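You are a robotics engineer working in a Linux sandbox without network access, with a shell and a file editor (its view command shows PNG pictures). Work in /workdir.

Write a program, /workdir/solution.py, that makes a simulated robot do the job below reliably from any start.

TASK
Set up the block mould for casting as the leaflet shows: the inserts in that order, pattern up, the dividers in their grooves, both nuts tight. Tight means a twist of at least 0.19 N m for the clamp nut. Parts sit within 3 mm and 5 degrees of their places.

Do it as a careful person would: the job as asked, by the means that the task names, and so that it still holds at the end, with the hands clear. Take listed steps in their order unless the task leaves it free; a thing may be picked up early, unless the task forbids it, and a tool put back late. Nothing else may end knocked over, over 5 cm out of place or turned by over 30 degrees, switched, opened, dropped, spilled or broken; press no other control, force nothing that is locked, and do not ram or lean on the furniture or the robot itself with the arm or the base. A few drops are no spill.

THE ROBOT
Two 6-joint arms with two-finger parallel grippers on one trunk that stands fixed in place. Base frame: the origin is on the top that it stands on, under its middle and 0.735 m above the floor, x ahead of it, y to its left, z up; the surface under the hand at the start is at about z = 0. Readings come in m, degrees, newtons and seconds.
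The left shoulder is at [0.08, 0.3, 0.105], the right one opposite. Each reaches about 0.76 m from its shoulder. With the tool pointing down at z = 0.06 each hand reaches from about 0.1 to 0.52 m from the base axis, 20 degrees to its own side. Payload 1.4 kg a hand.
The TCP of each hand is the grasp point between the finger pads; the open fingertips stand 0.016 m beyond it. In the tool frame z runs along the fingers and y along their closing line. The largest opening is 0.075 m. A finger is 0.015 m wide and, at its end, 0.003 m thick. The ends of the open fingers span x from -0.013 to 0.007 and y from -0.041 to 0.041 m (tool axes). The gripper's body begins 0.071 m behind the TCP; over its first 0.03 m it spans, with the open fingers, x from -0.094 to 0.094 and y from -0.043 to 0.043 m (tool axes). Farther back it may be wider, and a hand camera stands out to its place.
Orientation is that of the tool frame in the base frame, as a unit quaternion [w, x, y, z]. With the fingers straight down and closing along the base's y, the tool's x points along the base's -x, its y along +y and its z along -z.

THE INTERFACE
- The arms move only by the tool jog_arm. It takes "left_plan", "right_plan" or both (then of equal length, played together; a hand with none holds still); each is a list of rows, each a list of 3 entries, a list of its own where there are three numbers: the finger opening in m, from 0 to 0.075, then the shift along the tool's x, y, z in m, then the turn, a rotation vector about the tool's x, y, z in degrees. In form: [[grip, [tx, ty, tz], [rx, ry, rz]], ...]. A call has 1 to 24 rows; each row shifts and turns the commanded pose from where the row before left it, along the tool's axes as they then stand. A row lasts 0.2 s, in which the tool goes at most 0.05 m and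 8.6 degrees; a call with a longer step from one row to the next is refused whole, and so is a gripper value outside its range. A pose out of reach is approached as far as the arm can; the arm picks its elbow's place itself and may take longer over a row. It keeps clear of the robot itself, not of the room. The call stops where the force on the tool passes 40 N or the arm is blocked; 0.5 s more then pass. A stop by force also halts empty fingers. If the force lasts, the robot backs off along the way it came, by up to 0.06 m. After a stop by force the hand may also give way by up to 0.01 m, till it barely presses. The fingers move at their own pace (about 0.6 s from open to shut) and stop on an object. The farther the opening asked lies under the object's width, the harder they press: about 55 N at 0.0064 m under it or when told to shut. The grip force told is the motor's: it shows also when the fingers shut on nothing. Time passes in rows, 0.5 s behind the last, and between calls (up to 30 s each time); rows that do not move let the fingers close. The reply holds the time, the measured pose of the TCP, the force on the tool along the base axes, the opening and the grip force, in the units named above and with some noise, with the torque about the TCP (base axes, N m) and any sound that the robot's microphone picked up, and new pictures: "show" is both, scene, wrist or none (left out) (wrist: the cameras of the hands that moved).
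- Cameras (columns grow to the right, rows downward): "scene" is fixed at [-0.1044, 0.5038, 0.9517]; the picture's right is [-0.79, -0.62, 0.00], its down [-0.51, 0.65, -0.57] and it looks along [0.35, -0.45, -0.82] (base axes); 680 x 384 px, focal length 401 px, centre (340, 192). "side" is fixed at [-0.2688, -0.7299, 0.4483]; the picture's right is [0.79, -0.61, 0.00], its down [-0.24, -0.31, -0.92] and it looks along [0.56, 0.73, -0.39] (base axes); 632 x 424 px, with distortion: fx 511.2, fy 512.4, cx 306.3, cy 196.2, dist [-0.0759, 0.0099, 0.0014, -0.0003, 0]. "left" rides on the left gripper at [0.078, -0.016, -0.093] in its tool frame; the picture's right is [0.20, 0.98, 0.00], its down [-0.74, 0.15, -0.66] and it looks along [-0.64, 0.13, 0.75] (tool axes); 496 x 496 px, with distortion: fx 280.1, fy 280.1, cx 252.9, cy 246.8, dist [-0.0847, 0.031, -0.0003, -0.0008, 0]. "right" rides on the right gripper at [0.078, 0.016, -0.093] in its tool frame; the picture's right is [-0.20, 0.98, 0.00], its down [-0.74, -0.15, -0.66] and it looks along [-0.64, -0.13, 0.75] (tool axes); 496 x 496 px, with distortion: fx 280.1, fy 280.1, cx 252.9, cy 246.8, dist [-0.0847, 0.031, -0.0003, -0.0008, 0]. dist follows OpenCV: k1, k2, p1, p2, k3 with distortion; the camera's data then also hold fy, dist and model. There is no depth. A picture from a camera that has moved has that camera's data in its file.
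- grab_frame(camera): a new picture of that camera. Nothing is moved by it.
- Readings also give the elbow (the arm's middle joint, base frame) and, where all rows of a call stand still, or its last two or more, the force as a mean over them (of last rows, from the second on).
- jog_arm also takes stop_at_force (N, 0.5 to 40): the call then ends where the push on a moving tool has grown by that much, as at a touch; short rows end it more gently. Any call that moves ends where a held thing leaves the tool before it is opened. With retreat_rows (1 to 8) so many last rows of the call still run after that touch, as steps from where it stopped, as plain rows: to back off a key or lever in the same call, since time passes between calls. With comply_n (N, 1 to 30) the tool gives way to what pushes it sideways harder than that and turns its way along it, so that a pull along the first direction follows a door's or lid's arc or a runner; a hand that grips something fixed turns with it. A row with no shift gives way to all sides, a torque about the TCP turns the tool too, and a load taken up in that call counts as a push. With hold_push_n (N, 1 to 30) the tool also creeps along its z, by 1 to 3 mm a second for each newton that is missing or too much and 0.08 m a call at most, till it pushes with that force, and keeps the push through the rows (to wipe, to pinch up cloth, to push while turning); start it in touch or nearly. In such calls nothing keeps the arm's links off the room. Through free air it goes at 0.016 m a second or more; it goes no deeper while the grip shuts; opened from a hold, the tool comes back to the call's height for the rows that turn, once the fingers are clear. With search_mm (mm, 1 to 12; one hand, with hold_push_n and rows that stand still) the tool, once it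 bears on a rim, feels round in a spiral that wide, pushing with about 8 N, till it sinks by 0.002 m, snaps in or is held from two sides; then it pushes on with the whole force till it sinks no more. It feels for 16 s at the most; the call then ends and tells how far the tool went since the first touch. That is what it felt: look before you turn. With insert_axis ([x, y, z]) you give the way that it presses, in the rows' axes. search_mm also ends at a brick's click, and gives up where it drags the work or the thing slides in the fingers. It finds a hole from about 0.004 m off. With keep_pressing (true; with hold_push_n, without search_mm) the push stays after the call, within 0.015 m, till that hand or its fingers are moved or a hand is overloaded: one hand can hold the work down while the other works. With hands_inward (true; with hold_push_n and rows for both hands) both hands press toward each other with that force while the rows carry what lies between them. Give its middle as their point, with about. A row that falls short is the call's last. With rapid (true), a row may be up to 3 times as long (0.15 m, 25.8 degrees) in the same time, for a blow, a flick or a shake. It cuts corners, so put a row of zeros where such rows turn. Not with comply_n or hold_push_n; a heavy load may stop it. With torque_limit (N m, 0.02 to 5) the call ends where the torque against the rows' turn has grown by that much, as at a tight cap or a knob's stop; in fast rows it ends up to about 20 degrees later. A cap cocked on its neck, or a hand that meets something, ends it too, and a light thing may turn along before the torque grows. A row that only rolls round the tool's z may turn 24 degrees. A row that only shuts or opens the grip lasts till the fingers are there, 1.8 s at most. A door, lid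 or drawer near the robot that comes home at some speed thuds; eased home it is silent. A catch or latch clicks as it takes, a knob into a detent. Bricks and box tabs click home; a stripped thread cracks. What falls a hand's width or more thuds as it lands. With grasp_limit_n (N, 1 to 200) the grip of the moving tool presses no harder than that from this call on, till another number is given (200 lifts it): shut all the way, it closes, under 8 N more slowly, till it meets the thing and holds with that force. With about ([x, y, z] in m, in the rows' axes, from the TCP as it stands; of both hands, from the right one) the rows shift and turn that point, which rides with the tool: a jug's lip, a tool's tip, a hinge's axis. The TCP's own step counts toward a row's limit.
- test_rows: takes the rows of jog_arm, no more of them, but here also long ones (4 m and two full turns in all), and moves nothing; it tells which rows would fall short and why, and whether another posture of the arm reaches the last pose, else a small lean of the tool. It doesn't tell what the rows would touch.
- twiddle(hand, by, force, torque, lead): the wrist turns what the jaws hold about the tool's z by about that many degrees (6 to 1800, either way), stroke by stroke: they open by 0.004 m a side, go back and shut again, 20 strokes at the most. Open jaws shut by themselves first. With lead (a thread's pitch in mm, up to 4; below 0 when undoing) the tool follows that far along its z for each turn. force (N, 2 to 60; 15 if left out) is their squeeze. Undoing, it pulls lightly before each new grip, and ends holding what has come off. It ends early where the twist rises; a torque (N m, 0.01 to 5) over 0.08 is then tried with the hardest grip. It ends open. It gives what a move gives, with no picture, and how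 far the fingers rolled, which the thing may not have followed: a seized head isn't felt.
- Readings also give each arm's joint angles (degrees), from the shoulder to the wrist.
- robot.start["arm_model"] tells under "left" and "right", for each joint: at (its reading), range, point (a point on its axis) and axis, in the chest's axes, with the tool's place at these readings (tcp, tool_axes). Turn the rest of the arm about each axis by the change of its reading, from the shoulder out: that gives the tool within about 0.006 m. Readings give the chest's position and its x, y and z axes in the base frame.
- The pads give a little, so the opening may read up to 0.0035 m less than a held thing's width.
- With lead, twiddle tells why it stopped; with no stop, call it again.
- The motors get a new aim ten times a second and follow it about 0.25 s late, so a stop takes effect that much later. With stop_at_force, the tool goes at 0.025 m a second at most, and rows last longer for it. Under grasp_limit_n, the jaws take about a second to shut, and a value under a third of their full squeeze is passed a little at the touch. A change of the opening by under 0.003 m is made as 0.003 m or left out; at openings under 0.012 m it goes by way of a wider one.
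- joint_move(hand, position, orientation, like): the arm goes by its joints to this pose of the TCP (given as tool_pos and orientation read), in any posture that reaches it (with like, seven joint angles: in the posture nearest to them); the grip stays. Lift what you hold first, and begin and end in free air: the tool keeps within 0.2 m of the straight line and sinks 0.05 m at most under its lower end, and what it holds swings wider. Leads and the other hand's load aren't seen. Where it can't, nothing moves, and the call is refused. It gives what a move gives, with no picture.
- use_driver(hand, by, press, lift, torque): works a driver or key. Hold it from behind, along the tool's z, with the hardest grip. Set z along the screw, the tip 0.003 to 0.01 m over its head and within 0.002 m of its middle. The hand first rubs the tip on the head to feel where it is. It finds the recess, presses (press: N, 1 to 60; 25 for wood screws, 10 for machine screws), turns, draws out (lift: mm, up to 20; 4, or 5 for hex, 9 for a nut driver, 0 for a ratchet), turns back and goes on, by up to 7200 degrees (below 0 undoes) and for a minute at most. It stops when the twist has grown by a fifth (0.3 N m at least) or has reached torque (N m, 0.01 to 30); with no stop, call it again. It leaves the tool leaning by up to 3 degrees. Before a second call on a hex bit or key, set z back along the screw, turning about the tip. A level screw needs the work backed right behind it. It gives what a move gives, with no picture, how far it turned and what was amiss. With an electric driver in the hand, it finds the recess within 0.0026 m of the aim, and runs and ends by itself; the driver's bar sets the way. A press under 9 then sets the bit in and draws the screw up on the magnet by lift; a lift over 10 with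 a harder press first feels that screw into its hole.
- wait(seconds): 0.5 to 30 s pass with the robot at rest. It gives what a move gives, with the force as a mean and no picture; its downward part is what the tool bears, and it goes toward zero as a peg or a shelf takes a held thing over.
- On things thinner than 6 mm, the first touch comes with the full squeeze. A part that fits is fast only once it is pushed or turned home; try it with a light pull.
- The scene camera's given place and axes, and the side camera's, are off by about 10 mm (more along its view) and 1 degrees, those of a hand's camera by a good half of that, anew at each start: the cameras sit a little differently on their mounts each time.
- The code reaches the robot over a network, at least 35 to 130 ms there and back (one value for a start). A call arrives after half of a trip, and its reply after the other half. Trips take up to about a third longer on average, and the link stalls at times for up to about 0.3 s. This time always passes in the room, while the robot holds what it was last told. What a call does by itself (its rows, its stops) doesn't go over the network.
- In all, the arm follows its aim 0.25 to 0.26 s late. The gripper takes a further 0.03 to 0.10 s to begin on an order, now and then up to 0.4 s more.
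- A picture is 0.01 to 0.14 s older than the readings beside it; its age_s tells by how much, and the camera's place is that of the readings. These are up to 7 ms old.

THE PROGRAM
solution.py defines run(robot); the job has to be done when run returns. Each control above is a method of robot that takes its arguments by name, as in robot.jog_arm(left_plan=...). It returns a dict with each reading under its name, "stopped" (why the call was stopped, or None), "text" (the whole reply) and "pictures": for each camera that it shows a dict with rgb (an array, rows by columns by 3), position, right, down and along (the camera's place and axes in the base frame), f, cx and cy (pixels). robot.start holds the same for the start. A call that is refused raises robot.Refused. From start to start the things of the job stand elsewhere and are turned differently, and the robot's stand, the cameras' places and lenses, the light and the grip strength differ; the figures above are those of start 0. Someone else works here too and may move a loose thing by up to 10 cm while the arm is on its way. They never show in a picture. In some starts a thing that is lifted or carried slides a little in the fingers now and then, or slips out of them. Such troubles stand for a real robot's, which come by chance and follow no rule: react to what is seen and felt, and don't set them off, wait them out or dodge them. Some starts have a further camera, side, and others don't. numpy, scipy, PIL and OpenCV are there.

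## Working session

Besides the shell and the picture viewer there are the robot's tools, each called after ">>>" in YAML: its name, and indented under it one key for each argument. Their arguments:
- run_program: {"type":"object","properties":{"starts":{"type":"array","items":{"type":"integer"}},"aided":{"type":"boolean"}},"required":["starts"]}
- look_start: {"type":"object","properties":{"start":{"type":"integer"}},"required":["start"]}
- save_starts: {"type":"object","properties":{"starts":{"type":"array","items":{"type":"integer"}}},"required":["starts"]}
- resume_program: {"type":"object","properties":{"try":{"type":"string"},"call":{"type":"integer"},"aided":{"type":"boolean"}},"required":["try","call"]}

Start 0 reads:
time_s: 0.0
left_tool_pos: [0.3949, 0.2945, 0.1158]
left_orientation: [-0.011, -0.002, 1.0, -0.005]
left_contact_force: [0.2, 0.2, 0.5]
left_moment: [-0.01, -0.03, 0.02]
left_width: 0.075
left_gripper_force: 0.0
left_joint angles: [0.5, 25.2, 0.0, 76.1, 80.0, 89.4, 0.7]
left_elbow: [0.1916, 0.299, 0.3439]
right_tool_pos: [0.3983, -0.2953, 0.121]
right_orientation: [-0.011, -0.009, 1.0, 0.007]
right_contact_force: [-0.7, 0.7, 0.1]
right_moment: [0.0, 0.01, 0.01]
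right_width: 0.075
right_gripper_force: 0.1
right_joint angles: [0.5, 26.1, 0.0, 73.6, 81.6, 89.2, -0.5]
right_elbow: [0.1961, -0.2989, 0.3421]
chest position: [0.0001, -0.0001, 0.105]
chest axes: [[1.0, 0.0, 0.0], [0.0, 1.0, 0.0], [0.0, 0.0, 1.0]]
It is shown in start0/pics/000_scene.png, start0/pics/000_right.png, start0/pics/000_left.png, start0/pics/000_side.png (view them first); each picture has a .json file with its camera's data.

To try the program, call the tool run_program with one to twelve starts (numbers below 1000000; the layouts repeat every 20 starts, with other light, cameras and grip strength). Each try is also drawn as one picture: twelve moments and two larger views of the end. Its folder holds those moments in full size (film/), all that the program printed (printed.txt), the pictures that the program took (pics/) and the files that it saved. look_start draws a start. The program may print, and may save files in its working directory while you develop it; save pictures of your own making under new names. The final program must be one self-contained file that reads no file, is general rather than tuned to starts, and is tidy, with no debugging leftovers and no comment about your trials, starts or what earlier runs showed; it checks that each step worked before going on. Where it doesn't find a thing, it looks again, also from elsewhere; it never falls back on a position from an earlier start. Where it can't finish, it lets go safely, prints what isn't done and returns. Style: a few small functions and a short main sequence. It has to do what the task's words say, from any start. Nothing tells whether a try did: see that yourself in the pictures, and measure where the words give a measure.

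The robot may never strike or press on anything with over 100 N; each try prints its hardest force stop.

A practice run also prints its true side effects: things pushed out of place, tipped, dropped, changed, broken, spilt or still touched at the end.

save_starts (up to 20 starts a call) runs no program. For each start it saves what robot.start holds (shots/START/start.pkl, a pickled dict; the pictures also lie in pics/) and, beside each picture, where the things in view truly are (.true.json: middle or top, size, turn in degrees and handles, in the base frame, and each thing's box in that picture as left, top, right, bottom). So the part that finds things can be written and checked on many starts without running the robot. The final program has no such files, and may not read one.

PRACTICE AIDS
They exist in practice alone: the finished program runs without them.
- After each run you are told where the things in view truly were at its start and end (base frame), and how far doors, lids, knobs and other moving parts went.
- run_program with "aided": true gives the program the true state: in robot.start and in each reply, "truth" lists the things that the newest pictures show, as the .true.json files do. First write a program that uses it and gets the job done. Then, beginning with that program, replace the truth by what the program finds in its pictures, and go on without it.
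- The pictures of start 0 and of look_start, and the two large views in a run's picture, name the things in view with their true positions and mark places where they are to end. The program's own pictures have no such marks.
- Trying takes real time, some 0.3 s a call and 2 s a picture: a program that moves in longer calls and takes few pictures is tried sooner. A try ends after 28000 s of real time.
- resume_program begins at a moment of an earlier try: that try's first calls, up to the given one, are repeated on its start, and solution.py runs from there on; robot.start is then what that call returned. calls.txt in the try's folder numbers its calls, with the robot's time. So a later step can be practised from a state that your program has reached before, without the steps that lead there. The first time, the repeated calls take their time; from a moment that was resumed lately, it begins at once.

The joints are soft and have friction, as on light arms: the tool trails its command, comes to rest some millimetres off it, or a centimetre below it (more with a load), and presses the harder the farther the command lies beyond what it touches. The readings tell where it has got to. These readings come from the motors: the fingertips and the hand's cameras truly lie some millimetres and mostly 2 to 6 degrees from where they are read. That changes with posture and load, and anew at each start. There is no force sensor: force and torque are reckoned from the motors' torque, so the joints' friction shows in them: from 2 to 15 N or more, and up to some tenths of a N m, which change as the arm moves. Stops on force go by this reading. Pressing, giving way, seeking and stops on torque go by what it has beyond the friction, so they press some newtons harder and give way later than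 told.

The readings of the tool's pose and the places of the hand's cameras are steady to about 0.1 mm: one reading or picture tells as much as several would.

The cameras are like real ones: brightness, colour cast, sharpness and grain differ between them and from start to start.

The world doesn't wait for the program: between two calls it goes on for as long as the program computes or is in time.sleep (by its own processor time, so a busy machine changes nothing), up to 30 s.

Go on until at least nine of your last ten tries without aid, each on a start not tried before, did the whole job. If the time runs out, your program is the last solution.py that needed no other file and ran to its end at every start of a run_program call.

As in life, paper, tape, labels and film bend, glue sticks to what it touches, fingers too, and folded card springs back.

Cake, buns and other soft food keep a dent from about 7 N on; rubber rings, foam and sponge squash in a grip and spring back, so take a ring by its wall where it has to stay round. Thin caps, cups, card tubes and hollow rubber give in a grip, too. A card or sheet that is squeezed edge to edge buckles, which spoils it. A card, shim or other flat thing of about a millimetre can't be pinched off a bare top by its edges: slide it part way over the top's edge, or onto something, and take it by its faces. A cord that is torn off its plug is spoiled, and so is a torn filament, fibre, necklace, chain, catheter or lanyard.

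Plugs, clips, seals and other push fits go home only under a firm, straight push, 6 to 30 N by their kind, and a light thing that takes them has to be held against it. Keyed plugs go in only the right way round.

```bash
cd /workdir; ls -laR . | head -50; nproc; free -g; python3 -c "import cv2, scipy, numpy; print(cv2.__version__, scipy.__version__, numpy.__version__)"; pip list 2>/dev/null | head -80
```

```text
.:
total 16
drwxr-xr-x  4 agent agent 4096 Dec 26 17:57 .
drwxr-xr-x 22 root  root  4096 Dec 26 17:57 ..
drwxr-xr-x  2 agent agent 4096 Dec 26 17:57 pics
drwxr-xr-x  3 agent agent 4096 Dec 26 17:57 start0

./pics:
total 8
drwxr-xr-x 2 agent agent 4096 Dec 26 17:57 .
drwxr-xr-x 4 agent agent 4096 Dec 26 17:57 ..

./start0:
total 12
drwxr-xr-x 3 agent agent 4096 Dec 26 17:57 .
drwxr-xr-x 4 agent agent 4096 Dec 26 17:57 ..
drwxr-xr-x 2 agent agent 4096 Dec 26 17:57 pics

./start0/pics:
total 1372
drwxr-xr-x 2 agent agent   4096 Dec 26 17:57 .
drwxr-xr-x 3 agent agent   4096 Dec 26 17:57 ..
-rw-r--r-- 1 agent agent    277 Jan  1  1970 000_left.json
-rw-r--r-- 1 agent agent 266121 Jan  1  1970 000_left.png
-rw-r--r-- 1 agent agent    278 Jan  1  1970 000_right.json
-rw-r--r-- 1 agent agent 285720 Jan  1  1970 000_right.png
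-rw-r--r-- 1 agent agent    200 Jan  1  1970 000_scene.json
-rw-r--r-- 1 agent agent 413456 Jan  1  1970 000_scene.png
-rw-r--r-- 1 agent agent    278 Jan  1  1970 000_side.json
-rw-r--r-- 1 agent agent 411544 Jan  1  1970 000_side.png
2
               total        used        free      shared  buff/cache   available
Mem:               3           0           3           0           0           3
Swap:              0           0           0
4.12.0 1.16.1 2.3.5
```

View /workdir/start0/pics/000_scene.png

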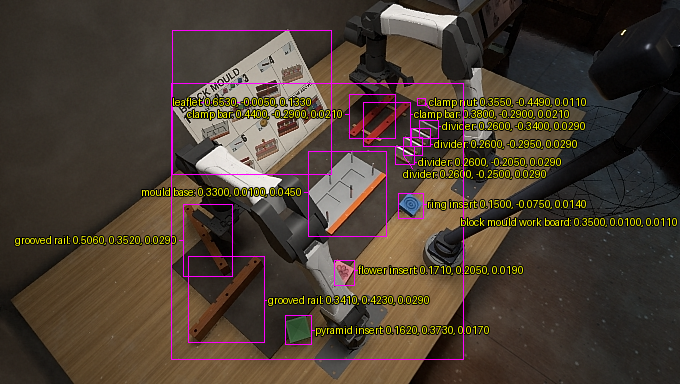

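View /workdir/start0/pics/000_right.png

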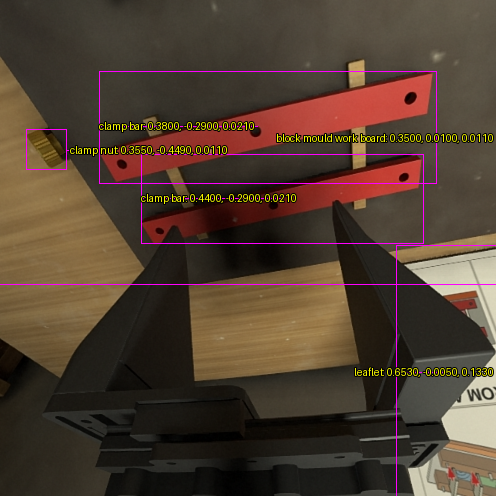

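View /workdir/start0/pics/000_left.png

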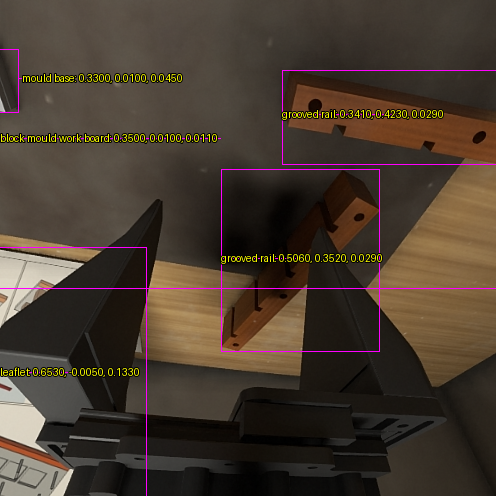

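View /workdir/start0/pics/000_side.png

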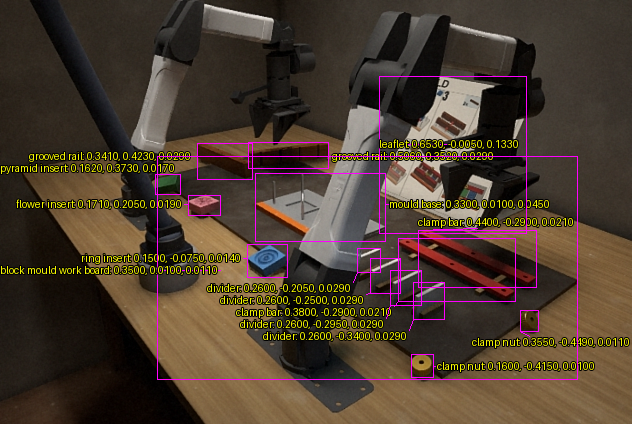

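>>> save_starts:
  starts: [0,1,2,3,4,5,6,7,8,9,10,11,12,13,14,15,16,17,18,19]

```text
shots/0: start.pkl, pics/000_scene.true.json, pics/000_right.true.json, pics/000_left.true.json, pics/000_side.true.json
shots/1: start.pkl, pics/000_scene.true.json, pics/000_right.true.json, pics/000_left.true.json, pics/000_side.true.json
shots/2: start.pkl, pics/000_scene.true.json, pics/000_right.true.json, pics/000_left.true.json, pics/000_side.true.json
shots/3: start.pkl, pics/000_scene.true.json, pics/000_right.true.json, pics/000_left.true.json, pics/000_side.true.json
shots/4: start.pkl, pics/000_scene.true.json, pics/000_right.true.json, pics/000_left.true.json, pics/000_side.true.json
shots/5: start.pkl, pics/000_scene.true.json, pics/000_right.true.json, pics/000_left.true.json, pics/000_side.true.json
shots/6: start.pkl, pics/000_scene.true.json, pics/000_right.true.json, pics/000_left.true.json, pics/000_side.true.json
shots/7: start.pkl, pics/000_scene.true.json, pics/000_right.true.json, pics/000_left.true.json, pics/000_side.true.json
shots/8: start.pkl, pics/000_scene.true.json, pics/000_right.true.json, pics/000_left.true.json, pics/000_side.true.json
shots/9: start.pkl, pics/000_scene.true.json, pics/000_right.true.json, pics/000_left.true.json, pics/000_side.true.json
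shots/10: start.pkl, pics/000_scene.true.json, pics/000_right.true.json, pics/000_left.true.json, pics/000_side.true.json
shots/11: start.pkl, pics/000_scene.true.json, pics/000_right.true.json, pics/000_left.true.json, pics/000_side.true.json
shots/12: start.pkl, pics/000_scene.true.json, pics/000_right.true.json, pics/000_left.true.json, pics/000_side.true.json
shots/13: start.pkl, pics/000_scene.true.json, pics/000_right.true.json, pics/000_left.true.json, pics/000_side.true.json
shots/14: start.pkl, pics/000_scene.true.json, pics/000_right.true.json, pics/000_left.true.json, pics/000_side.true.json
shots/15: start.pkl, pics/000_scene.true.json, pics/000_right.true.json, pics/000_left.true.json, pics/000_side.true.json
shots/16: start.pkl, pics/000_scene.true.json, pics/000_right.true.json, pics/000_left.true.json, pics/000_side.true.json
shots/17: start.pkl, pics/000_scene.true.json, pics/000_right.true.json, pics/000_left.true.json, pics/000_side.true.json
shots/18: start.pkl, pics/000_scene.true.json, pics/000_right.true.json, pics/000_left.true.json, pics/000_side.true.json
shots/19: start.pkl, pics/000_scene.true.json, pics/000_right.true.json, pics/000_left.true.json, pics/000_side.true.json
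```

```bash
cd /workdir; cat start0/pics/*.json; ls -R shots | head -40
```

```text
{"position": [0.3198, 0.2785, 0.2103], "right": [-0.2061, 0.9785, -0.0056], "down": [0.7523, 0.1621, 0.6386], "along": [0.6258, 0.1274, -0.7695], "f": 280.1, "cx": 252.9, "cy": 246.8, "fy": 280.1, "dist": [-0.0847, 0.031, -0.0003, -0.0008, 0], "model": "radial", "age_s": 0.05}{"position": [0.3229, -0.2824, 0.216], "right": [0.1855, 0.9826, 0.0092], "down": [0.7555, -0.1486, 0.6381], "along": [0.6283, -0.1115, -0.7699], "f": 280.1, "cx": 252.9, "cy": 246.8, "fy": 280.1, "dist": [-0.0847, 0.031, -0.0003, -0.0008, 0], "model": "radial", "age_s": 0.031}{"position": [-0.1044, 0.5038, 0.9517], "right": [-0.7861, -0.6181, 0.0], "down": [-0.5082, 0.6463, -0.5692], "along": [0.3519, -0.4475, -0.8222], "f": 401.0, "cx": 340.0, "cy": 192.0, "age_s": 0.099}{"position": [-0.2688, -0.7299, 0.4483], "right": [0.7918, -0.6108, 0.0], "down": [-0.2399, -0.311, -0.9196], "along": [0.5617, 0.7281, -0.3928], "f": 511.2, "cx": 306.3, "cy": 196.2, "fy": 512.4, "dist": [-0.0759, 0.0099, 0.0014, -0.0003, 0], "model": "radial", "age_s": 0.121}shots:
0
1
10
11
12
13
14
15
16
17
18
19
2
3
4
5
6
7
8
9

shots/0:
pics
start.pkl

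shots/0/pics:
000_left.json
000_left.png
000_left.true.json
000_right.json
000_right.png
000_right.true.json
000_scene.json
000_scene.png
000_scene.true.json
000_side.json
000_side.png
000_side.true.json
```

```bash
cd /workdir; cat shots/0/pics/000_scene.true.json; echo; cat shots/0/pics/000_side.true.json | head -c 1500; echo; python3 -c "
import pickle
s=pickle.load(open('shots/0/start.pkl','rb'))
for k,v in s.items():
    if k=='pictures':
        for c,p in v.items(): print(c,{a:(b if a!='rgb' else b.shape) for a,b in p.items()})
    else: print(k,':',v)
"
```

```text
{"time_s": 0.0, "things": [{"name": "flower insert", "centre": [0.171, 0.205, 0.019], "size": [0.049, 0.049, 0.019], "yaw": -82.0, "tilt": 0, "foot_top_z": [0.009, 0.028], "box": [334, 260, 354, 285]}, {"name": "pyramid insert", "centre": [0.162, 0.373, 0.017], "size": [0.049, 0.049, 0.019], "yaw": 146.0, "tilt": 14, "foot_top_z": [0.0, 0.034], "box": [285, 315, 311, 344]}, {"name": "ring insert", "centre": [0.15, -0.075, 0.014], "size": [0.049, 0.049, 0.019], "yaw": 90.0, "tilt": 12, "foot_top_z": [0.0, 0.029], "box": [398, 193, 423, 218]}, {"name": "grooved rail", "centre": [0.341, 0.423, 0.029], "size": [0.226, 0.022, 0.04], "yaw": -85.0, "tilt": 0, "foot_top_z": [0.009, 0.049], "box": [188, 256, 264, 342]}, {"name": "clamp bar", "centre": [0.38, -0.29, 0.021], "size": [0.226, 0.024, 0.008], "yaw": -91.0, "tilt": 0, "foot_top_z": [0.017, 0.025], "box": [363, 102, 410, 146]}, {"name": "grooved rail", "centre": [0.506, 0.352, 0.029], "size": [0.226, 0.022, 0.04], "yaw": 165.0, "tilt": 0, "foot_top_z": [0.009, 0.049], "box": [183, 204, 232, 276]}, {"name": "clamp bar", "centre": [0.44, -0.29, 0.021], "size": [0.226, 0.024, 0.008], "yaw": -89.0, "tilt": 0, "foot_top_z": [0.017, 0.025], "box": [349, 94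, 395, 138]}, {"name": "divider", "centre": [0.26, -0.205, 0.029], "size": [0.006, 0.06, 0.04], "yaw": -90.0, "tilt": 0, "foot_top_z": [0.009, 0.049], "box": [395, 146, 414, 164]}, {"name": "divider", "centre": [0.26, -0.25, 0.029], "size": [0.006, 0.06, 0.04], "yaw": -90.0, "tilt": 0, "foot_top_z": [0.009, 0.049], "box": [403, 137, 422, 155]}, {"name": "divider", "centre": [0.26, -0.295, 0.029], "size": [0.006, 0.06, 0.04], "yaw": -90.0, "tilt": 0, "foot_top_z": [0.009, 0.049], "box": [411, 128, 430, 146]}, {"name": "divider", "centre": [0.26, -0.34, 0.029], "size": [0.006, 0.06, 0.04], "yaw": -90.0, "tilt": 0, "foot_top_z": [0.009, 0.049], "box": [419, 120, 438, 138]}, {"name": "clamp nut", "centre": [0.16, -0.415, 0.01], "size": [0.027, 0.027, 0.016], "yaw": 81.0, "tilt": 14, "foot_top_z": [-0.002, 0.021]}, {"name": "clamp nut", "centre": [0.355, -0.449, 0.011], "size": [0.027, 0.027, 0.016], "yaw": -164.0, "tilt": 48, "foot_top_z": [-0.007, 0.03], "box": [417, 98, 425, 105]}, {"name": "mould base", "centre": [0.33, 0.01, 0.045], "size": [0.25, 0.14, 0.072], "yaw": -90.0, "tilt": 0, "foot_top_z": [0.009, 0.081], "box": [308, 151, 386, 236]}, {"name": "block mould work board", "centre": [0.35, 0.01, 0.011], "size": [0.9, 0.36, 0.021], "yaw": -90.0, "tilt": 0, "foot_top_z": [0.0, 0.021], "box": [171, 83, 463, 359]}, {"name": "leaflet", "centre": [0.653, -0.005, 0.133], "size": [0.42, 0.193, 0.265], "yaw": -90.0, "tilt": 0, "foot_top_z": [0.0, 0.265], "box": [172, 30, 331, 174]}]}
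{"time_s": 0.0, "things": [{"name": "flower insert", "centre": [0.171, 0.205, 0.019], "size": [0.049, 0.049, 0.019], "yaw": -82.0, "tilt": 0, "foot_top_z": [0.009, 0.028], "box": [188, 195, 220, 215]}, {"name": "pyramid insert", "centre": [0.162, 0.373, 0.017], "size": [0.049, 0.049, 0.019], "yaw": 146.0, "tilt": 14, "foot_top_z": [0.0, 0.034], "box": [155, 174, 180, 194]}, {"name": "ring insert", "centre": [0.15, -0.075, 0.014], "size": [0.049, 0.049, 0.019], "yaw": 90.0, "tilt": 12, "foot_top_z": [0.0, 0.029], "box": [247, 244, 287, 277]}, {"name": "grooved rail", "centre": [0.341, 0.423, 0.029], "size": [0.226, 0.022, 0.04], "yaw": -85.0, "tilt": 0, "foot_top_z": [0.009, 0.049], "box": [197, 143, 252, 179]}, {"name": "clamp bar", "centre": [0.38, -0.29, 0.021], "size": [0.226, 0.024, 0.008], "yaw": -91.0, "tilt": 0, "foot_top_z": [0.017, 0.025], "box": [398, 238, 515, 301]}, {"name": "grooved rail", "centre": [0.506, 0.352, 0.029], "size": [0.226, 0.022, 0.04], "yaw": 165.0, "tilt": 0, "foot_top_z": [0.009, 0.049], "box": [248, 142, 328, 168]}, {"name": "clamp bar", "centre": [0.44, -0.29, 0.021], "size": [0.226, 0.024, 0.008], "yaw": -89.0, "tilt": 0, "foot_top_z": [0.017, 0.025], "box": [418, 230, 536, 287]}, {"name": "divider", "centre": [0.26, -0.205, 0.029], "size": [0.006, 0.06, 0.04], "yaw": -90.0, "tilt": 0, "foot_top_z": [0.009, 0.049], "box": [357, 248, 380, 272]}, {"name": "divider", "centre": [0.26, -0.25, 0.029], "size": [0.006, 0.06, 0.04], "yaw": -90.0, "til
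stopped : None
text : time_s: 0.0
left_tool_pos: [0.3949, 0.2945, 0.1158]
left_orientation: [-0.011, -0.002, 1.0, -0.005]
left_contact_force: [0.2, 0.2, 0.5]
left_moment: [-0.01, -0.03, 0.02]
left_width: 0.075
left_gripper_force: 0.0
left_joint angles: [0.5, 25.2, 0.0, 76.1, 80.0, 89.4, 0.7]
left_elbow: [0.1916, 0.299, 0.3439]
right_tool_pos: [0.3983, -0.2953, 0.121]
right_orientation: [-0.011, -0.009, 1.0, 0.007]
right_contact_force: [-0.7, 0.7, 0.1]
right_moment: [0.0, 0.01, 0.01]
right_width: 0.075
right_gripper_force: 0.1
right_joint angles: [0.5, 26.1, 0.0, 73.6, 81.6, 89.2, -0.5]
right_elbow: [0.1961, -0.2989, 0.3421]
chest position: [0.0001, -0.0001, 0.105]
chest axes: [[1.0, 0.0, 0.0], [0.0, 1.0, 0.0], [0.0, 0.0, 1.0]]
time_s : 0.0
left_tool_pos : [0.3949, 0.2945, 0.1158]
left_orientation : [-0.011, -0.002, 1.0, -0.005]
left_contact_force : [0.2, 0.2, 0.5]
left_moment : [-0.01, -0.03, 0.02]
left_width : 0.075
left_gripper_force : 0.0
left_joint angles : [0.5, 25.2, 0.0, 76.1, 80.0, 89.4, 0.7]
left_elbow : [0.1916, 0.299, 0.3439]
right_tool_pos : [0.3983, -0.2953, 0.121]
right_orientation : [-0.011, -0.009, 1.0, 0.007]
right_contact_force : [-0.7, 0.7, 0.1]
right_moment : [0.0, 0.01, 0.01]
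right_width : 0.075
right_gripper_force : 0.1
right_joint angles : [0.5, 26.1, 0.0, 73.6, 81.6, 89.2, -0.5]
right_elbow : [0.1961, -0.2989, 0.3421]
chest position : [0.0001, -0.0001, 0.105]
chest axes : [[1.0, 0.0, 0.0], [0.0, 1.0, 0.0], [0.0, 0.0, 1.0]]
scene {'position': array([-0.1044,  0.5038,  0.9517]), 'right': array([-0.7861, -0.6181,  0.    ]), 'down': array([-0.5082,  0.6463, -0.5692]), 'along': array([ 0.3519, -0.4475, -0.8222]), 'f': 401.0, 'cx': 340.0, 'cy': 192.0, 'age_s': 0.099, 'rgb': (384, 680, 3)}
right {'position': array([ 0.3229, -0.2824,  0.216 ]), 'right': array([0.1855, 0.9826, 0.0092]), 'down': array([ 0.7555, -0.1486,  0.6381]), 'along': array([ 0.6283, -0.1115, -0.7699]), 'f': 280.1, 'cx': 252.9, 'cy': 246.8, 'fy': 280.1, 'dist': array([-0.0847,  0.031 , -0.0003, -0.0008,  0.    ]), 'model': 'radial', 'age_s': 0.031, 'rgb': (496, 496, 3)}
left {'position': array([0.3198, 0.2785, 0.2103]), 'right': array([-0.2061,  0.9785, -0.0056]), 'down': array([0.7523, 0.1621, 0.6386]), 'along': array([ 0.6258,  0.1274, -0.7695]), 'f': 280.1, 'cx': 252.9, 'cy': 246.8, 'fy': 280.1, 'dist': array([-0.0847,  0.031 , -0.0003, -0.0008,  0.    ]), 'model': 'radial', 'age_s': 0.05, 'rgb': (496, 496, 3)}
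side {'position': array([-0.2688, -0.7299,  0.4483]), 'right': array([ 0.7918, -0.6108,  0.    ]), 'down': array([-0.2399, -0.311 , -0.9196]), 'along': array([ 0.5617,  0.7281, -0.3928]), 'f': 511.2, 'cx': 306.3, 'cy': 196.2, 'fy': 512.4, 'dist': array([-0.0759,  0.0099,  0.0014, -0.0003,  0.    ]), 'model': 'radial', 'age_s': 0.121, 'rgb': (424, 632, 3)}
arm_model : {'left': {'at': [0.52, 25.18, 0.0, 76.05, 80.03, 89.37, 0.72], 'range': [[-148.0, 173.0], [-88.0, 118.0], [0.0, 0.0], [2.0, 175.0], [-88.0, 88.0], [2.0, 178.0], [-118.0, 118.0]], 'point': [[0.06, 0.3, -0.0409], [0.08, 0.2998, 0.0], [0.08, 0.2998, 0.0], [0.1923, 0.2988, 0.239], [0.4443, 0.2965, 0.2501], [0.4821, 0.2962, 0.1752], [0.4419, 0.2962, 0.1408]], 'axis': [[0.0, 0.0, -1.0], [0.009, 1.0, 0.0], [0.0, 0.0, 0.0], [0.009, 1.0, 0.0], [0.009, 1.0, 0.0], [0.9997, -0.009, -0.022], [0.0221, 0.0109, 0.9997]], 'slides': [False, False, False, False, False, False, False], 'tcp': [0.395, 0.2946, 0.0108], 'tool_axes': [[-0.9998, -0.0036, 0.0222], [-0.0038, 0.9999, -0.0108], [-0.0221, -0.0109, -0.9997]]}, 'right': {'at': [0.51, 26.05, 0.0, 73.63, 81.58, 89.25, -0.53], 'range': [[-148.0, 173.0], [-88.0, 118.0], [0.0, 0.0], [2.0, 175.0], [-88.0, 88.0], [2.0, 178.0], [-118.0, 118.0]], 'point': [[0.06, -0.3, -0.0409], [0.08, -0.2998, 0.0], [0.08, -0.2998, 0.0], [0.196, -0.2988, 0.2372], [0.4475, -0.2965, 0.2551], [0.4854, -0.2962, 0.1803], [0.4451, -0.2961, 0.1459]], 'axis': [[0.0, 0.0, 1.0], [-0.0089, 1.0, 0.0], [0.0, 0.0, 0.0], [-0.0089, 1.0, 0.0], [-0.0089, 1.0, 0.0], [-0.9997, -0.0089, 0.0222], [-0.0223, 0.0129, -0.9997]], 'slides': [False, False, False, False, False, False, False], 'tcp': [0.3982, -0.2952, 0.0159], 'tool_axes': [[-0.9996, -0.0182, 0.022], [-0.0179, 0.9998, 0.0133], [-0.0223, 0.0129, -0.9997]]}}
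```

```bash
cd /workdir; mkdir -p v; python3 -c "
import cv2
im=cv2.imread('shots/0/pics/000_scene.png')
cv2.imwrite('v/a.png',cv2.resize(im[20:370,150:500],None,fx=3.5,fy=3.5,interpolation=cv2.INTER_CUBIC))
"
```

```text
(no output)
```

View /workdir/v/a.png

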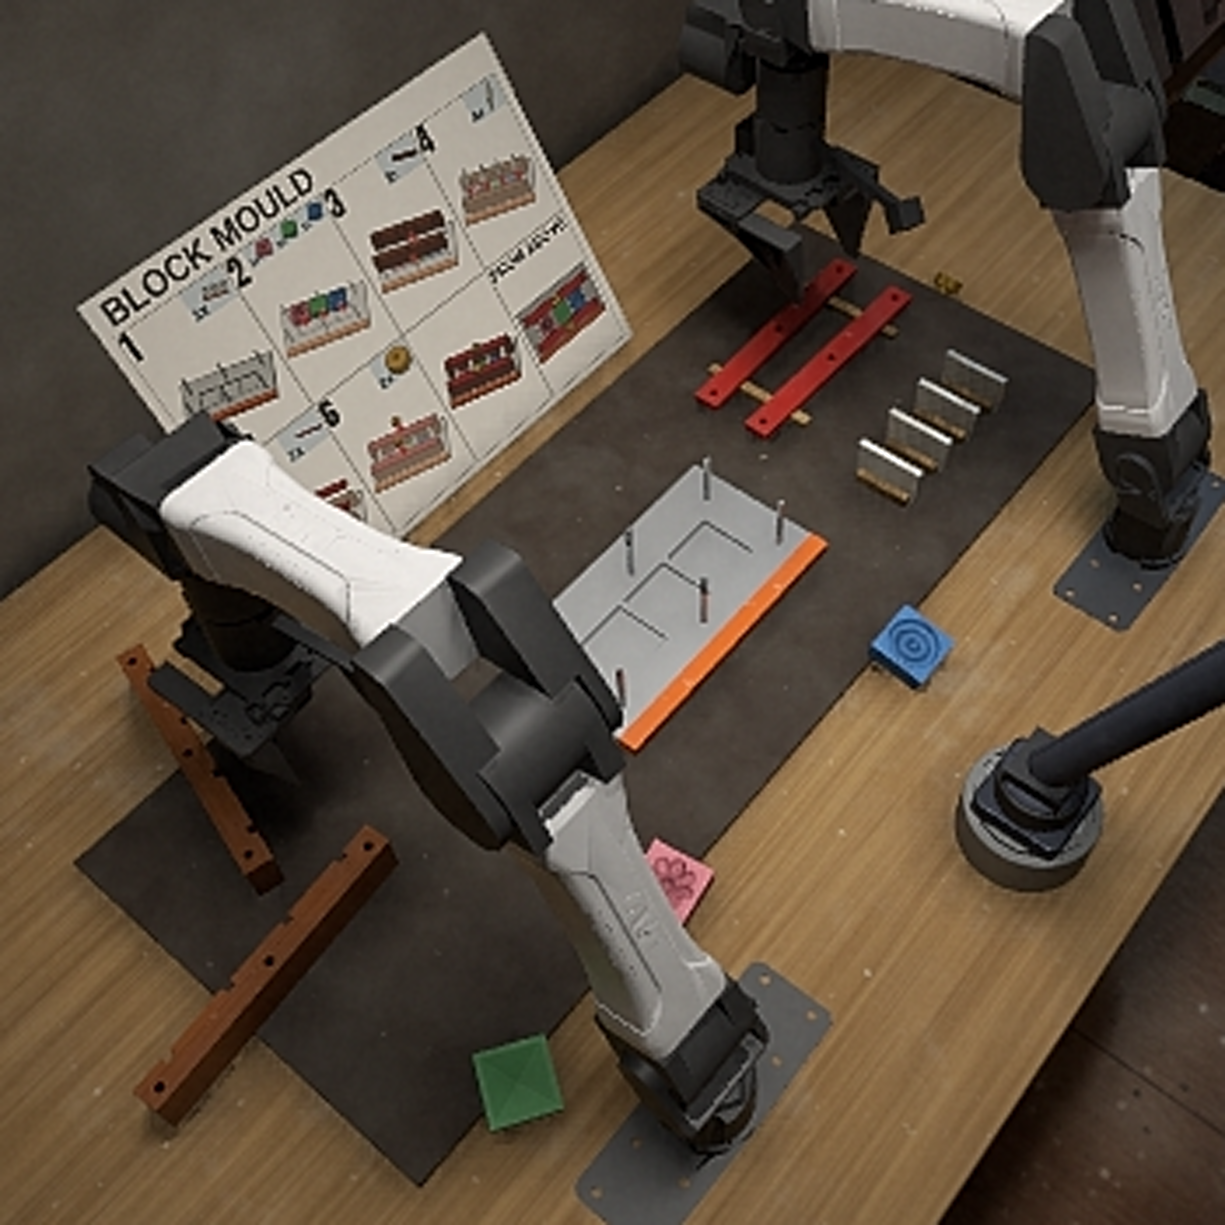

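```bash
cd /workdir; cat > truth.py <<'E'
import json,glob
def things(s):
    out={}
    best=[]
    for f in glob.glob(f'shots/{s}/pics/*.true.json'):
        t=json.load(open(f))['things']
        for x in t:
            k=(x['name'],tuple(x['centre']))
            out[k]=x
    return sorted(out.values(),key=lambda x:x['name'])
if __name__=='__main__':
    for s in range(20):
        print('---',s)
        for x in things(s):
            if x['name']=='divider' : print('  div',x['centre'],x['yaw'],end='')
        print()
        for x in things(s):
            if x['name']!='divider': print('  ',x['name'],x['centre'],x['size'] if s==0 else '',x['yaw'],x['tilt'])
E
python3 truth.py
```

```text
--- 0
  div [0.26, -0.205, 0.029] -90.0  div [0.26, -0.25, 0.029] -90.0  div [0.26, -0.295, 0.029] -90.0  div [0.26, -0.34, 0.029] -90.0
   block mould work board [0.35, 0.01, 0.011] [0.9, 0.36, 0.021] -90.0 0
   clamp bar [0.38, -0.29, 0.021] [0.226, 0.024, 0.008] -91.0 0
   clamp bar [0.44, -0.29, 0.021] [0.226, 0.024, 0.008] -89.0 0
   clamp nut [0.16, -0.415, 0.01] [0.027, 0.027, 0.016] 81.0 14
   clamp nut [0.355, -0.449, 0.011] [0.027, 0.027, 0.016] -164.0 48
   flower insert [0.171, 0.205, 0.019] [0.049, 0.049, 0.019] -82.0 0
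   grooved rail [0.341, 0.423, 0.029] [0.226, 0.022, 0.04] -85.0 0
   grooved rail [0.506, 0.352, 0.029] [0.226, 0.022, 0.04] 165.0 0
   leaflet [0.653, -0.005, 0.133] [0.42, 0.193, 0.265] -90.0 0
   mould base [0.33, 0.01, 0.045] [0.25, 0.14, 0.072] -90.0 0
   pyramid insert [0.162, 0.373, 0.017] [0.049, 0.049, 0.019] 146.0 14
   ring insert [0.15, -0.075, 0.014] [0.049, 0.049, 0.019] 90.0 12
--- 1
  div [0.31, -0.005, 0.029] -90.0  div [0.31, -0.05, 0.029] -90.0  div [0.31, -0.095, 0.029] -90.0  div [0.31, -0.14, 0.029] -90.0
   block mould work board [0.4, 0.21, 0.011]  -90.0 0
   clamp bar [0.43, -0.09, 0.021]  -91.0 0
   clamp bar [0.49, -0.09, 0.021]  -89.0 0
   clamp nut [0.242, -0.176, 0.017]  -152.0 0
   clamp nut [0.342, -0.238, 0.017]  124.0 0
   flower insert [0.246, 0.635, 0.019]  -19.0 0
   grooved rail [0.544, 0.554, 0.029]  -98.0 0
   grooved rail [0.385, 0.502, 0.029]  86.0 0
   leaflet [0.701, 0.168, 0.133]  -87.0 0
   mould base [0.38, 0.21, 0.045]  -90.0 0
   pyramid insert [0.142, 0.534, 0.01]  -73.0 0
   ring insert [0.264, 0.25, 0.019]  15.0 0
--- 2
  div [0.31, -0.205, 0.029] -90.0  div [0.31, -0.25, 0.029] -90.0  div [0.31, -0.295, 0.029] -90.0  div [0.31, -0.34, 0.029] -90.0
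   block mould work board [0.4, 0.01, 0.011]  -90.0 0
   clamp bar [0.43, -0.29, 0.021]  -91.0 0
   clamp bar [0.49, -0.29, 0.021]  -89.0 0
   clamp nut [0.222, -0.371, 0.017]  -88.0 0
   clamp nut [0.342, -0.4, 0.017]  -90.0 0
   flower insert [0.163, 0.191, 0.01]  -86.0 0
   grooved rail [0.405, 0.275, 0.029]  -104.0 0
   grooved rail [0.561, 0.309, 0.029]  -101.0 0
   leaflet [0.705, 0.01, 0.133]  -90.0 0
   mould base [0.38, 0.01, 0.045]  -90.0 0
   pyramid insert [0.227, 0.343, 0.019]  -43.0 0
   ring insert [0.216, 0.429, 0.018]  -146.0 16
--- 3
  div [0.26, -0.255, 0.029] -90.0  div [0.26, -0.3, 0.029] -90.0  div [0.26, -0.345, 0.029] -90.0  div [0.26, -0.39, 0.029] -90.0
   block mould work board [0.35, -0.04, 0.011]  -90.0 0
   clamp bar [0.38, -0.34, 0.021]  -91.0 0
   clamp bar [0.44, -0.34, 0.021]  -89.0 0
   clamp nut [0.173, -0.476, 0.017]  123.0 0
   clamp nut [0.325, -0.298, 0.017]  123.0 0
   flower insert [0.131, 0.177, 0.01]  -26.0 0
   grooved rail [0.343, 0.376, 0.029]  104.0 0
   grooved rail [0.46, 0.246, 0.029]  69.0 0
   leaflet [0.654, -0.066, 0.133]  -87.0 0
   mould base [0.33, -0.04, 0.045]  -90.0 0
   pyramid insert [0.234, 0.391, 0.019]  -180.0 0
   ring insert [0.276, 0.141, 0.019]  105.0 0
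--- 4
  div [0.31, -0.305, 0.029] -90.0  div [0.31, -0.35, 0.029] -90.0  div [0.31, -0.395, 0.029] -90.0  div [0.31, -0.44, 0.029] -90.0
   block mould work board [0.4, -0.09, 0.011]  -90.0 0
   clamp bar [0.43, -0.39, 0.021]  -91.0 0
   clamp bar [0.49, -0.39, 0.021]  -89.0 0
   clamp nut [0.186, -0.466, 0.008]  -102.0 0
   clamp nut [0.579, -0.393, 0.017]  -4.0 0
   flower insert [0.215, 0.085, 0.017]  64.0 15
   grooved rail [0.409, 0.276, 0.029]  81.0 0
   grooved rail [0.51, 0.222, 0.029]  76.0 0
   mould base [0.38, -0.09, 0.045]  -90.0 0
   pyramid insert [0.27, 0.285, 0.019]  101.0 0
   ring insert [0.308, 0.15, 0.019]  -151.0 0
--- 5
  div [0.26, -0.155, 0.029] -90.0  div [0.26, -0.2, 0.029] -90.0  div [0.26, -0.245, 0.029] -90.0  div [0.26, -0.29, 0.029] -90.0
   block mould work board [0.35, 0.06, 0.011]  -90.0 0
   clamp bar [0.38, -0.24, 0.021]  -91.0 0
   clamp bar [0.44, -0.24, 0.021]  -89.0 0
   clamp nut [0.289, -0.124, 0.017]  176.0 0
   clamp nut [0.49, -0.308, 0.017]  -38.0 0
   flower insert [0.241, 0.232, 0.019]  75.0 0
   grooved rail [0.346, 0.474, 0.029]  -64.0 0
   grooved rail [0.506, 0.304, 0.029]  102.0 0
   leaflet [0.655, 0.06, 0.133]  -90.0 0
   mould base [0.33, 0.06, 0.045]  -90.0 0
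   pyramid insert [0.15, 0.445, 0.015]  -107.0 11
   ring insert [0.175, 0.365, 0.019]  163.0 0
--- 6
  div [0.31, -0.305, 0.029] -90.0  div [0.31, -0.35, 0.029] -90.0  div [0.31, -0.395, 0.029] -90.0  div [0.31, -0.44, 0.029] -90.0
   block mould work board [0.4, -0.09, 0.011]  -90.0 0
   clamp bar [0.43, -0.39, 0.021]  -91.0 0
   clamp bar [0.49, -0.39, 0.021]  -89.0 0
   clamp nut [0.306, -0.257, 0.017]  5.0 0
   clamp nut [0.367, -0.339, 0.017]  -97.0 0
   flower insert [0.263, 0.05, 0.019]  117.0 0
   grooved rail [0.558, 0.231, 0.029]  -95.0 0
   grooved rail [0.488, 0.155, 0.029]  88.0 0
   leaflet [0.698, -0.129, 0.133]  -89.0 0
   mould base [0.38, -0.09, 0.045]  -90.0 0
   pyramid insert [0.127, 0.111, 0.01]  -106.0 0
   ring insert [0.217, 0.312, 0.018]  162.0 18
--- 7
  div [0.26, -0.055, 0.029] -90.0  div [0.26, -0.1, 0.029] -90.0  div [0.26, -0.145, 0.029] -90.0  div [0.26, -0.19, 0.029] -90.0
   block mould work board [0.35, 0.16, 0.011]  -90.0 0
   clamp bar [0.38, -0.14, 0.021]  -91.0 0
   clamp bar [0.44, -0.14, 0.021]  -89.0 0
   clamp nut [0.092, 0.04, 0.008]  -4.0 0
   clamp nut [0.399, -0.302, 0.011]  177.0 43
   flower insert [0.228, 0.5, 0.019]  36.0 0
   grooved rail [0.333, 0.451, 0.029]  -104.0 0
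   grooved rail [0.498, 0.492, 0.029]  90.0 0
   leaflet [0.648, 0.065, 0.133]  -89.0 0
   mould base [0.33, 0.16, 0.045]  -90.0 0
   pyramid insert [0.167, 0.325, 0.018]  155.0 17
   ring insert [0.199, 0.125, 0.019]  173.0 0
--- 8
  div [0.26, -0.155, 0.029] -90.0  div [0.26, -0.2, 0.029] -90.0  div [0.26, -0.245, 0.029] -90.0  div [0.26, -0.29, 0.029] -90.0
   block mould work board [0.35, 0.06, 0.011]  -90.0 0
   clamp bar [0.38, -0.24, 0.021]  -91.0 0
   clamp bar [0.44, -0.24, 0.021]  -89.0 0
   clamp nut [0.146, -0.357, 0.013]  -99.0 90
   clamp nut [0.39, -0.4, 0.01]  -10.0 15
   flower insert [0.277, 0.255, 0.019]  -13.0 0
   grooved rail [0.352, 0.355, 0.029]  -89.0 0
   grooved rail [0.448, 0.345, 0.029]  -79.0 0
   leaflet [0.656, 0.045, 0.133]  -90.0 0
   mould base [0.33, 0.06, 0.045]  -90.0 0
   pyramid insert [0.197, 0.481, 0.019]  20.0 0
   ring insert [0.207, 0.036, 0.019]  -93.0 0
--- 9
  div [0.31, -0.155, 0.029] -90.0  div [0.31, -0.2, 0.029] -90.0  div [0.31, -0.245, 0.029] -90.0  div [0.31, -0.29, 0.029] -90.0
   block mould work board [0.4, 0.06, 0.011]  -90.0 0
   clamp bar [0.43, -0.24, 0.021]  -91.0 0
   clamp bar [0.49, -0.24, 0.021]  -89.0 0
   clamp nut [0.221, -0.4, 0.01]  97.0 15
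   clamp nut [0.381, -0.331, 0.017]  138.0 0
   flower insert [0.224, 0.365, 0.019]  9.0 0
   grooved rail [0.425, 0.399, 0.029]  -94.0 0
   grooved rail [0.567, 0.343, 0.029]  -23.0 0
   leaflet [0.705, 0.06, 0.133]  -90.0 0
   mould base [0.38, 0.06, 0.045]  -90.0 0
   pyramid insert [0.221, 0.477, 0.019]  -32.0 0
   ring insert [0.209, 0.243, 0.016]  -169.0 14
--- 10
  div [0.26, -0.105, 0.029] -90.0  div [0.26, -0.15, 0.029] -90.0  div [0.26, -0.195, 0.029] -90.0  div [0.26, -0.24, 0.029] -90.0
   block mould work board [0.35, 0.11, 0.011]  -90.0 0
   clamp bar [0.38, -0.19, 0.021]  -91.0 0
   clamp bar [0.44, -0.19, 0.021]  -89.0 0
   clamp nut [0.206, -0.278, 0.017]  -95.0 0
   clamp nut [0.377, -0.334, 0.017]  -54.0 0
   flower insert [0.272, 0.506, 0.019]  50.0 0
   grooved rail [0.352, 0.405, 0.029]  -89.0 0
   grooved rail [0.411, 0.372, 0.029]  94.0 0
   leaflet [0.652, 0.069, 0.133]  -89.0 0
   mould base [0.33, 0.11, 0.045]  -90.0 0
   pyramid insert [0.177, 0.547, 0.019]  117.0 0
   ring insert [0.212, 0.037, 0.019]  41.0 0
--- 11
  div [0.31, -0.305, 0.029] -90.0  div [0.31, -0.35, 0.029] -90.0  div [0.31, -0.395, 0.029] -90.0  div [0.31, -0.44, 0.029] -90.0
   block mould work board [0.4, -0.09, 0.011]  -90.0 0
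   clamp bar [0.43, -0.39, 0.021]  -91.0 0
   clamp bar [0.49, -0.39, 0.021]  -89.0 0
   clamp nut [0.094, -0.475, 0.008]  -157.0 0
   clamp nut [0.381, -0.397, 0.017]  -166.0 0
   flower insert [0.212, 0.293, 0.017]  -98.0 16
   grooved rail [0.402, 0.205, 0.029]  -89.0 0
   grooved rail [0.523, 0.264, 0.029]  65.0 0
   leaflet [0.702, -0.098, 0.133]  -91.0 0
   mould base [0.38, -0.09, 0.045]  -90.0 0
   pyramid insert [0.305, 0.227, 0.019]  155.0 0
   ring insert [0.239, 0.094, 0.019]  -100.0 0
--- 12
  div [0.31, -0.255, 0.029] -90.0  div [0.31, -0.3, 0.029] -90.0  div [0.31, -0.345, 0.029] -90.0  div [0.31, -0.39, 0.029] -90.0
   block mould work board [0.4, -0.04, 0.011]  -90.0 0
   clamp bar [0.43, -0.34, 0.021]  -91.0 0
   clamp bar [0.49, -0.34, 0.021]  -89.0 0
   clamp nut [0.282, -0.151, 0.017]  -95.0 0
   clamp nut [0.364, -0.499, 0.011]  59.0 47
   flower insert [0.216, 0.362, 0.018]  -37.0 15
   grooved rail [0.378, 0.376, 0.029]  100.0 0
   grooved rail [0.568, 0.246, 0.029]  22.0 0
   leaflet [0.7, -0.057, 0.133]  -92.0 0
   mould base [0.38, -0.04, 0.045]  -90.0 0
   pyramid insert [0.207, 0.279, 0.016]  -11.0 14
   ring insert [0.192, 0.189, 0.014]  137.0 9
--- 13
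  div [0.31, -0.155, 0.029] -90.0  div [0.31, -0.2, 0.029] -90.0  div [0.31, -0.245, 0.029] -90.0  div [0.31, -0.29, 0.029] -90.0
   block mould work board [0.4, 0.06, 0.011]  -90.0 0
   clamp bar [0.43, -0.24, 0.021]  -91.0 0
   clamp bar [0.49, -0.24, 0.021]  -89.0 0
   clamp nut [0.32, -0.374, 0.017]  125.0 0
   clamp nut [0.383, -0.36, 0.017]  58.0 0
   flower insert [0.326, 0.351, 0.019]  -14.0 0
   grooved rail [0.419, 0.394, 0.029]  96.0 0
   grooved rail [0.549, 0.3, 0.029]  75.0 0
   leaflet [0.716, 0.102, 0.133]  -90.0 0
   mould base [0.38, 0.06, 0.045]  -90.0 0
   pyramid insert [0.203, 0.249, 0.015]  180.0 14
   ring insert [0.273, 0.263, 0.019]  -82.0 0
--- 14
  div [0.26, -0.155, 0.029] -90.0  div [0.26, -0.2, 0.029] -90.0  div [0.26, -0.245, 0.029] -90.0  div [0.26, -0.29, 0.029] -90.0
   block mould work board [0.35, 0.06, 0.011]  -90.0 0
   clamp bar [0.38, -0.24, 0.021]  -91.0 0
   clamp bar [0.44, -0.24, 0.021]  -89.0 0
   clamp nut [0.201, -0.379, 0.017]  77.0 0
   clamp nut [0.294, -0.399, 0.012]  -42.0 46
   flower insert [0.176, 0.491, 0.019]  -179.0 0
   grooved rail [0.316, 0.39, 0.029]  39.0 0
   grooved rail [0.497, 0.377, 0.029]  91.0 0
   leaflet [0.657, 0.094, 0.133]  -90.0 0
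   mould base [0.33, 0.06, 0.045]  -90.0 0
   pyramid insert [0.15, 0.338, 0.014]  93.0 12
   ring insert [0.203, 0.051, 0.019]  122.0 0
--- 15
  div [0.31, -0.255, 0.029] -90.0  div [0.31, -0.3, 0.029] -90.0  div [0.31, -0.345, 0.029] -90.0  div [0.31, -0.39, 0.029] -90.0
   block mould work board [0.4, -0.04, 0.011]  -90.0 0
   clamp bar [0.43, -0.34, 0.021]  -91.0 0
   clamp bar [0.49, -0.34, 0.021]  -89.0 0
   clamp nut [0.223, -0.513, 0.013]  6.0 90
   clamp nut [0.447, -0.486, 0.017]  -76.0 0
   flower insert [0.327, 0.254, 0.019]  32.0 0
   grooved rail [0.402, 0.255, 0.029]  -89.0 0
   grooved rail [0.514, 0.199, 0.029]  130.0 0
   leaflet [0.707, -0.075, 0.133]  -90.0 0
   mould base [0.38, -0.04, 0.045]  -90.0 0
   pyramid insert [0.226, 0.339, 0.019]  80.0 0
   ring insert [0.245, -0.106, 0.019]  -124.0 0
--- 16
  div [0.31, -0.205, 0.029] -90.0  div [0.31, -0.25, 0.029] -90.0  div [0.31, -0.295, 0.029] -90.0  div [0.31, -0.34, 0.029] -90.0
   block mould work board [0.4, 0.01, 0.011]  -90.0 0
   clamp bar [0.43, -0.29, 0.021]  -91.0 0
   clamp bar [0.49, -0.29, 0.021]  -89.0 0
   clamp nut [0.278, -0.074, 0.017]  -169.0 0
   clamp nut [0.554, -0.342, 0.017]  -151.0 0
   flower insert [0.24, 0.248, 0.019]  -24.0 0
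   grooved rail [0.39, 0.283, 0.029]  -79.0 0
   grooved rail [0.517, 0.396, 0.029]  -75.0 0
   leaflet [0.701, 0.046, 0.133]  -89.0 0
   mould base [0.38, 0.01, 0.045]  -90.0 0
   pyramid insert [0.231, 0.447, 0.019]  -112.0 0
   ring insert [0.326, 0.466, 0.017]  12.0 17
--- 17
  div [0.31, -0.105, 0.029] -90.0  div [0.31, -0.15, 0.029] -90.0  div [0.31, -0.195, 0.029] -90.0  div [0.31, -0.24, 0.029] -90.0
   block mould work board [0.4, 0.11, 0.011]  -90.0 0
   clamp bar [0.43, -0.19, 0.021]  -91.0 0
   clamp bar [0.49, -0.19, 0.021]  -89.0 0
   clamp nut [0.247, -0.309, 0.017]  -136.0 0
   clamp nut [0.362, -0.338, 0.017]  -15.0 0
   flower insert [0.252, 0.23, 0.019]  -20.0 0
   grooved rail [0.402, 0.405, 0.029]  -89.0 0
   grooved rail [0.454, 0.516, 0.029]  -97.0 0
   leaflet [0.703, 0.128, 0.133]  -91.0 0
   mould base [0.38, 0.11, 0.045]  -90.0 0
   pyramid insert [0.316, 0.46, 0.019]  58.0 0
   ring insert [0.156, 0.481, 0.01]  -8.0 0
--- 18
  div [0.31, -0.255, 0.029] -90.0  div [0.31, -0.3, 0.029] -90.0  div [0.31, -0.345, 0.029] -90.0  div [0.31, -0.39, 0.029] -90.0
   block mould work board [0.4, -0.04, 0.011]  -90.0 0
   clamp bar [0.43, -0.34, 0.021]  -91.0 0
   clamp bar [0.49, -0.34, 0.021]  -89.0 0
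   clamp nut [0.179, -0.131, 0.008]  -146.0 0
   clamp nut [0.375, -0.387, 0.017]  150.0 0
   flower insert [0.245, 0.142, 0.019]  -133.0 0
   grooved rail [0.402, 0.255, 0.029]  -89.0 0
   grooved rail [0.503, 0.225, 0.029]  54.0 0
   leaflet [0.711, -0.063, 0.133]  -89.0 0
   mould base [0.38, -0.04, 0.045]  -90.0 0
   pyramid insert [0.235, 0.307, 0.019]  173.0 0
   ring insert [0.249, 0.032, 0.019]  -107.0 0
--- 19
  div [0.31, -0.305, 0.029] -90.0  div [0.31, -0.35, 0.029] -90.0  div [0.31, -0.395, 0.029] -90.0  div [0.31, -0.44, 0.029] -90.0
   block mould work board [0.4, -0.09, 0.011]  -90.0 0
   clamp bar [0.43, -0.39, 0.021]  -91.0 0
   clamp bar [0.49, -0.39, 0.021]  -89.0 0
   clamp nut [0.318, -0.509, 0.017]  -58.0 0
   clamp nut [0.374, -0.394, 0.017]  -42.0 0
   flower insert [0.259, 0.256, 0.019]  99.0 0
   grooved rail [0.417, 0.248, 0.029]  73.0 0
   grooved rail [0.533, 0.209, 0.029]  116.0 0
   leaflet [0.714, -0.106, 0.133]  -90.0 0
   mould base [0.38, -0.09, 0.045]  -90.0 0
   pyramid insert [0.333, 0.341, 0.019]  173.0 0
   ring insert [0.125, 0.092, 0.01]  170.0 0
```

```bash
cd /workdir; python3 -c "
import cv2,numpy as np
for k in range(2):
    ims=[cv2.imread(f'shots/{s}/pics/000_scene.png') for s in range(k*10,k*10+10)]
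    print([i.shape for i in ims])
    ims=[cv2.resize(i,(680,384)) for i in ims]
    ims+= [np.zeros_like(ims[0])]*2
    cv2.imwrite(f'v/m{k}.png',np.vstack([np.hstack(ims[i*3:i*3+3]) for i in range(4)]))
"
```

```text
[(384, 680, 3), (384, 680, 3), (384, 680, 3), (384, 680, 3), (384, 680, 3), (384, 680, 3), (384, 680, 3), (384, 680, 3), (384, 680, 3), (384, 680, 3)]
[(384, 680, 3), (384, 680, 3), (384, 680, 3), (384, 680, 3), (384, 680, 3), (384, 680, 3), (384, 680, 3), (384, 680, 3), (384, 680, 3), (384, 680, 3)]
```

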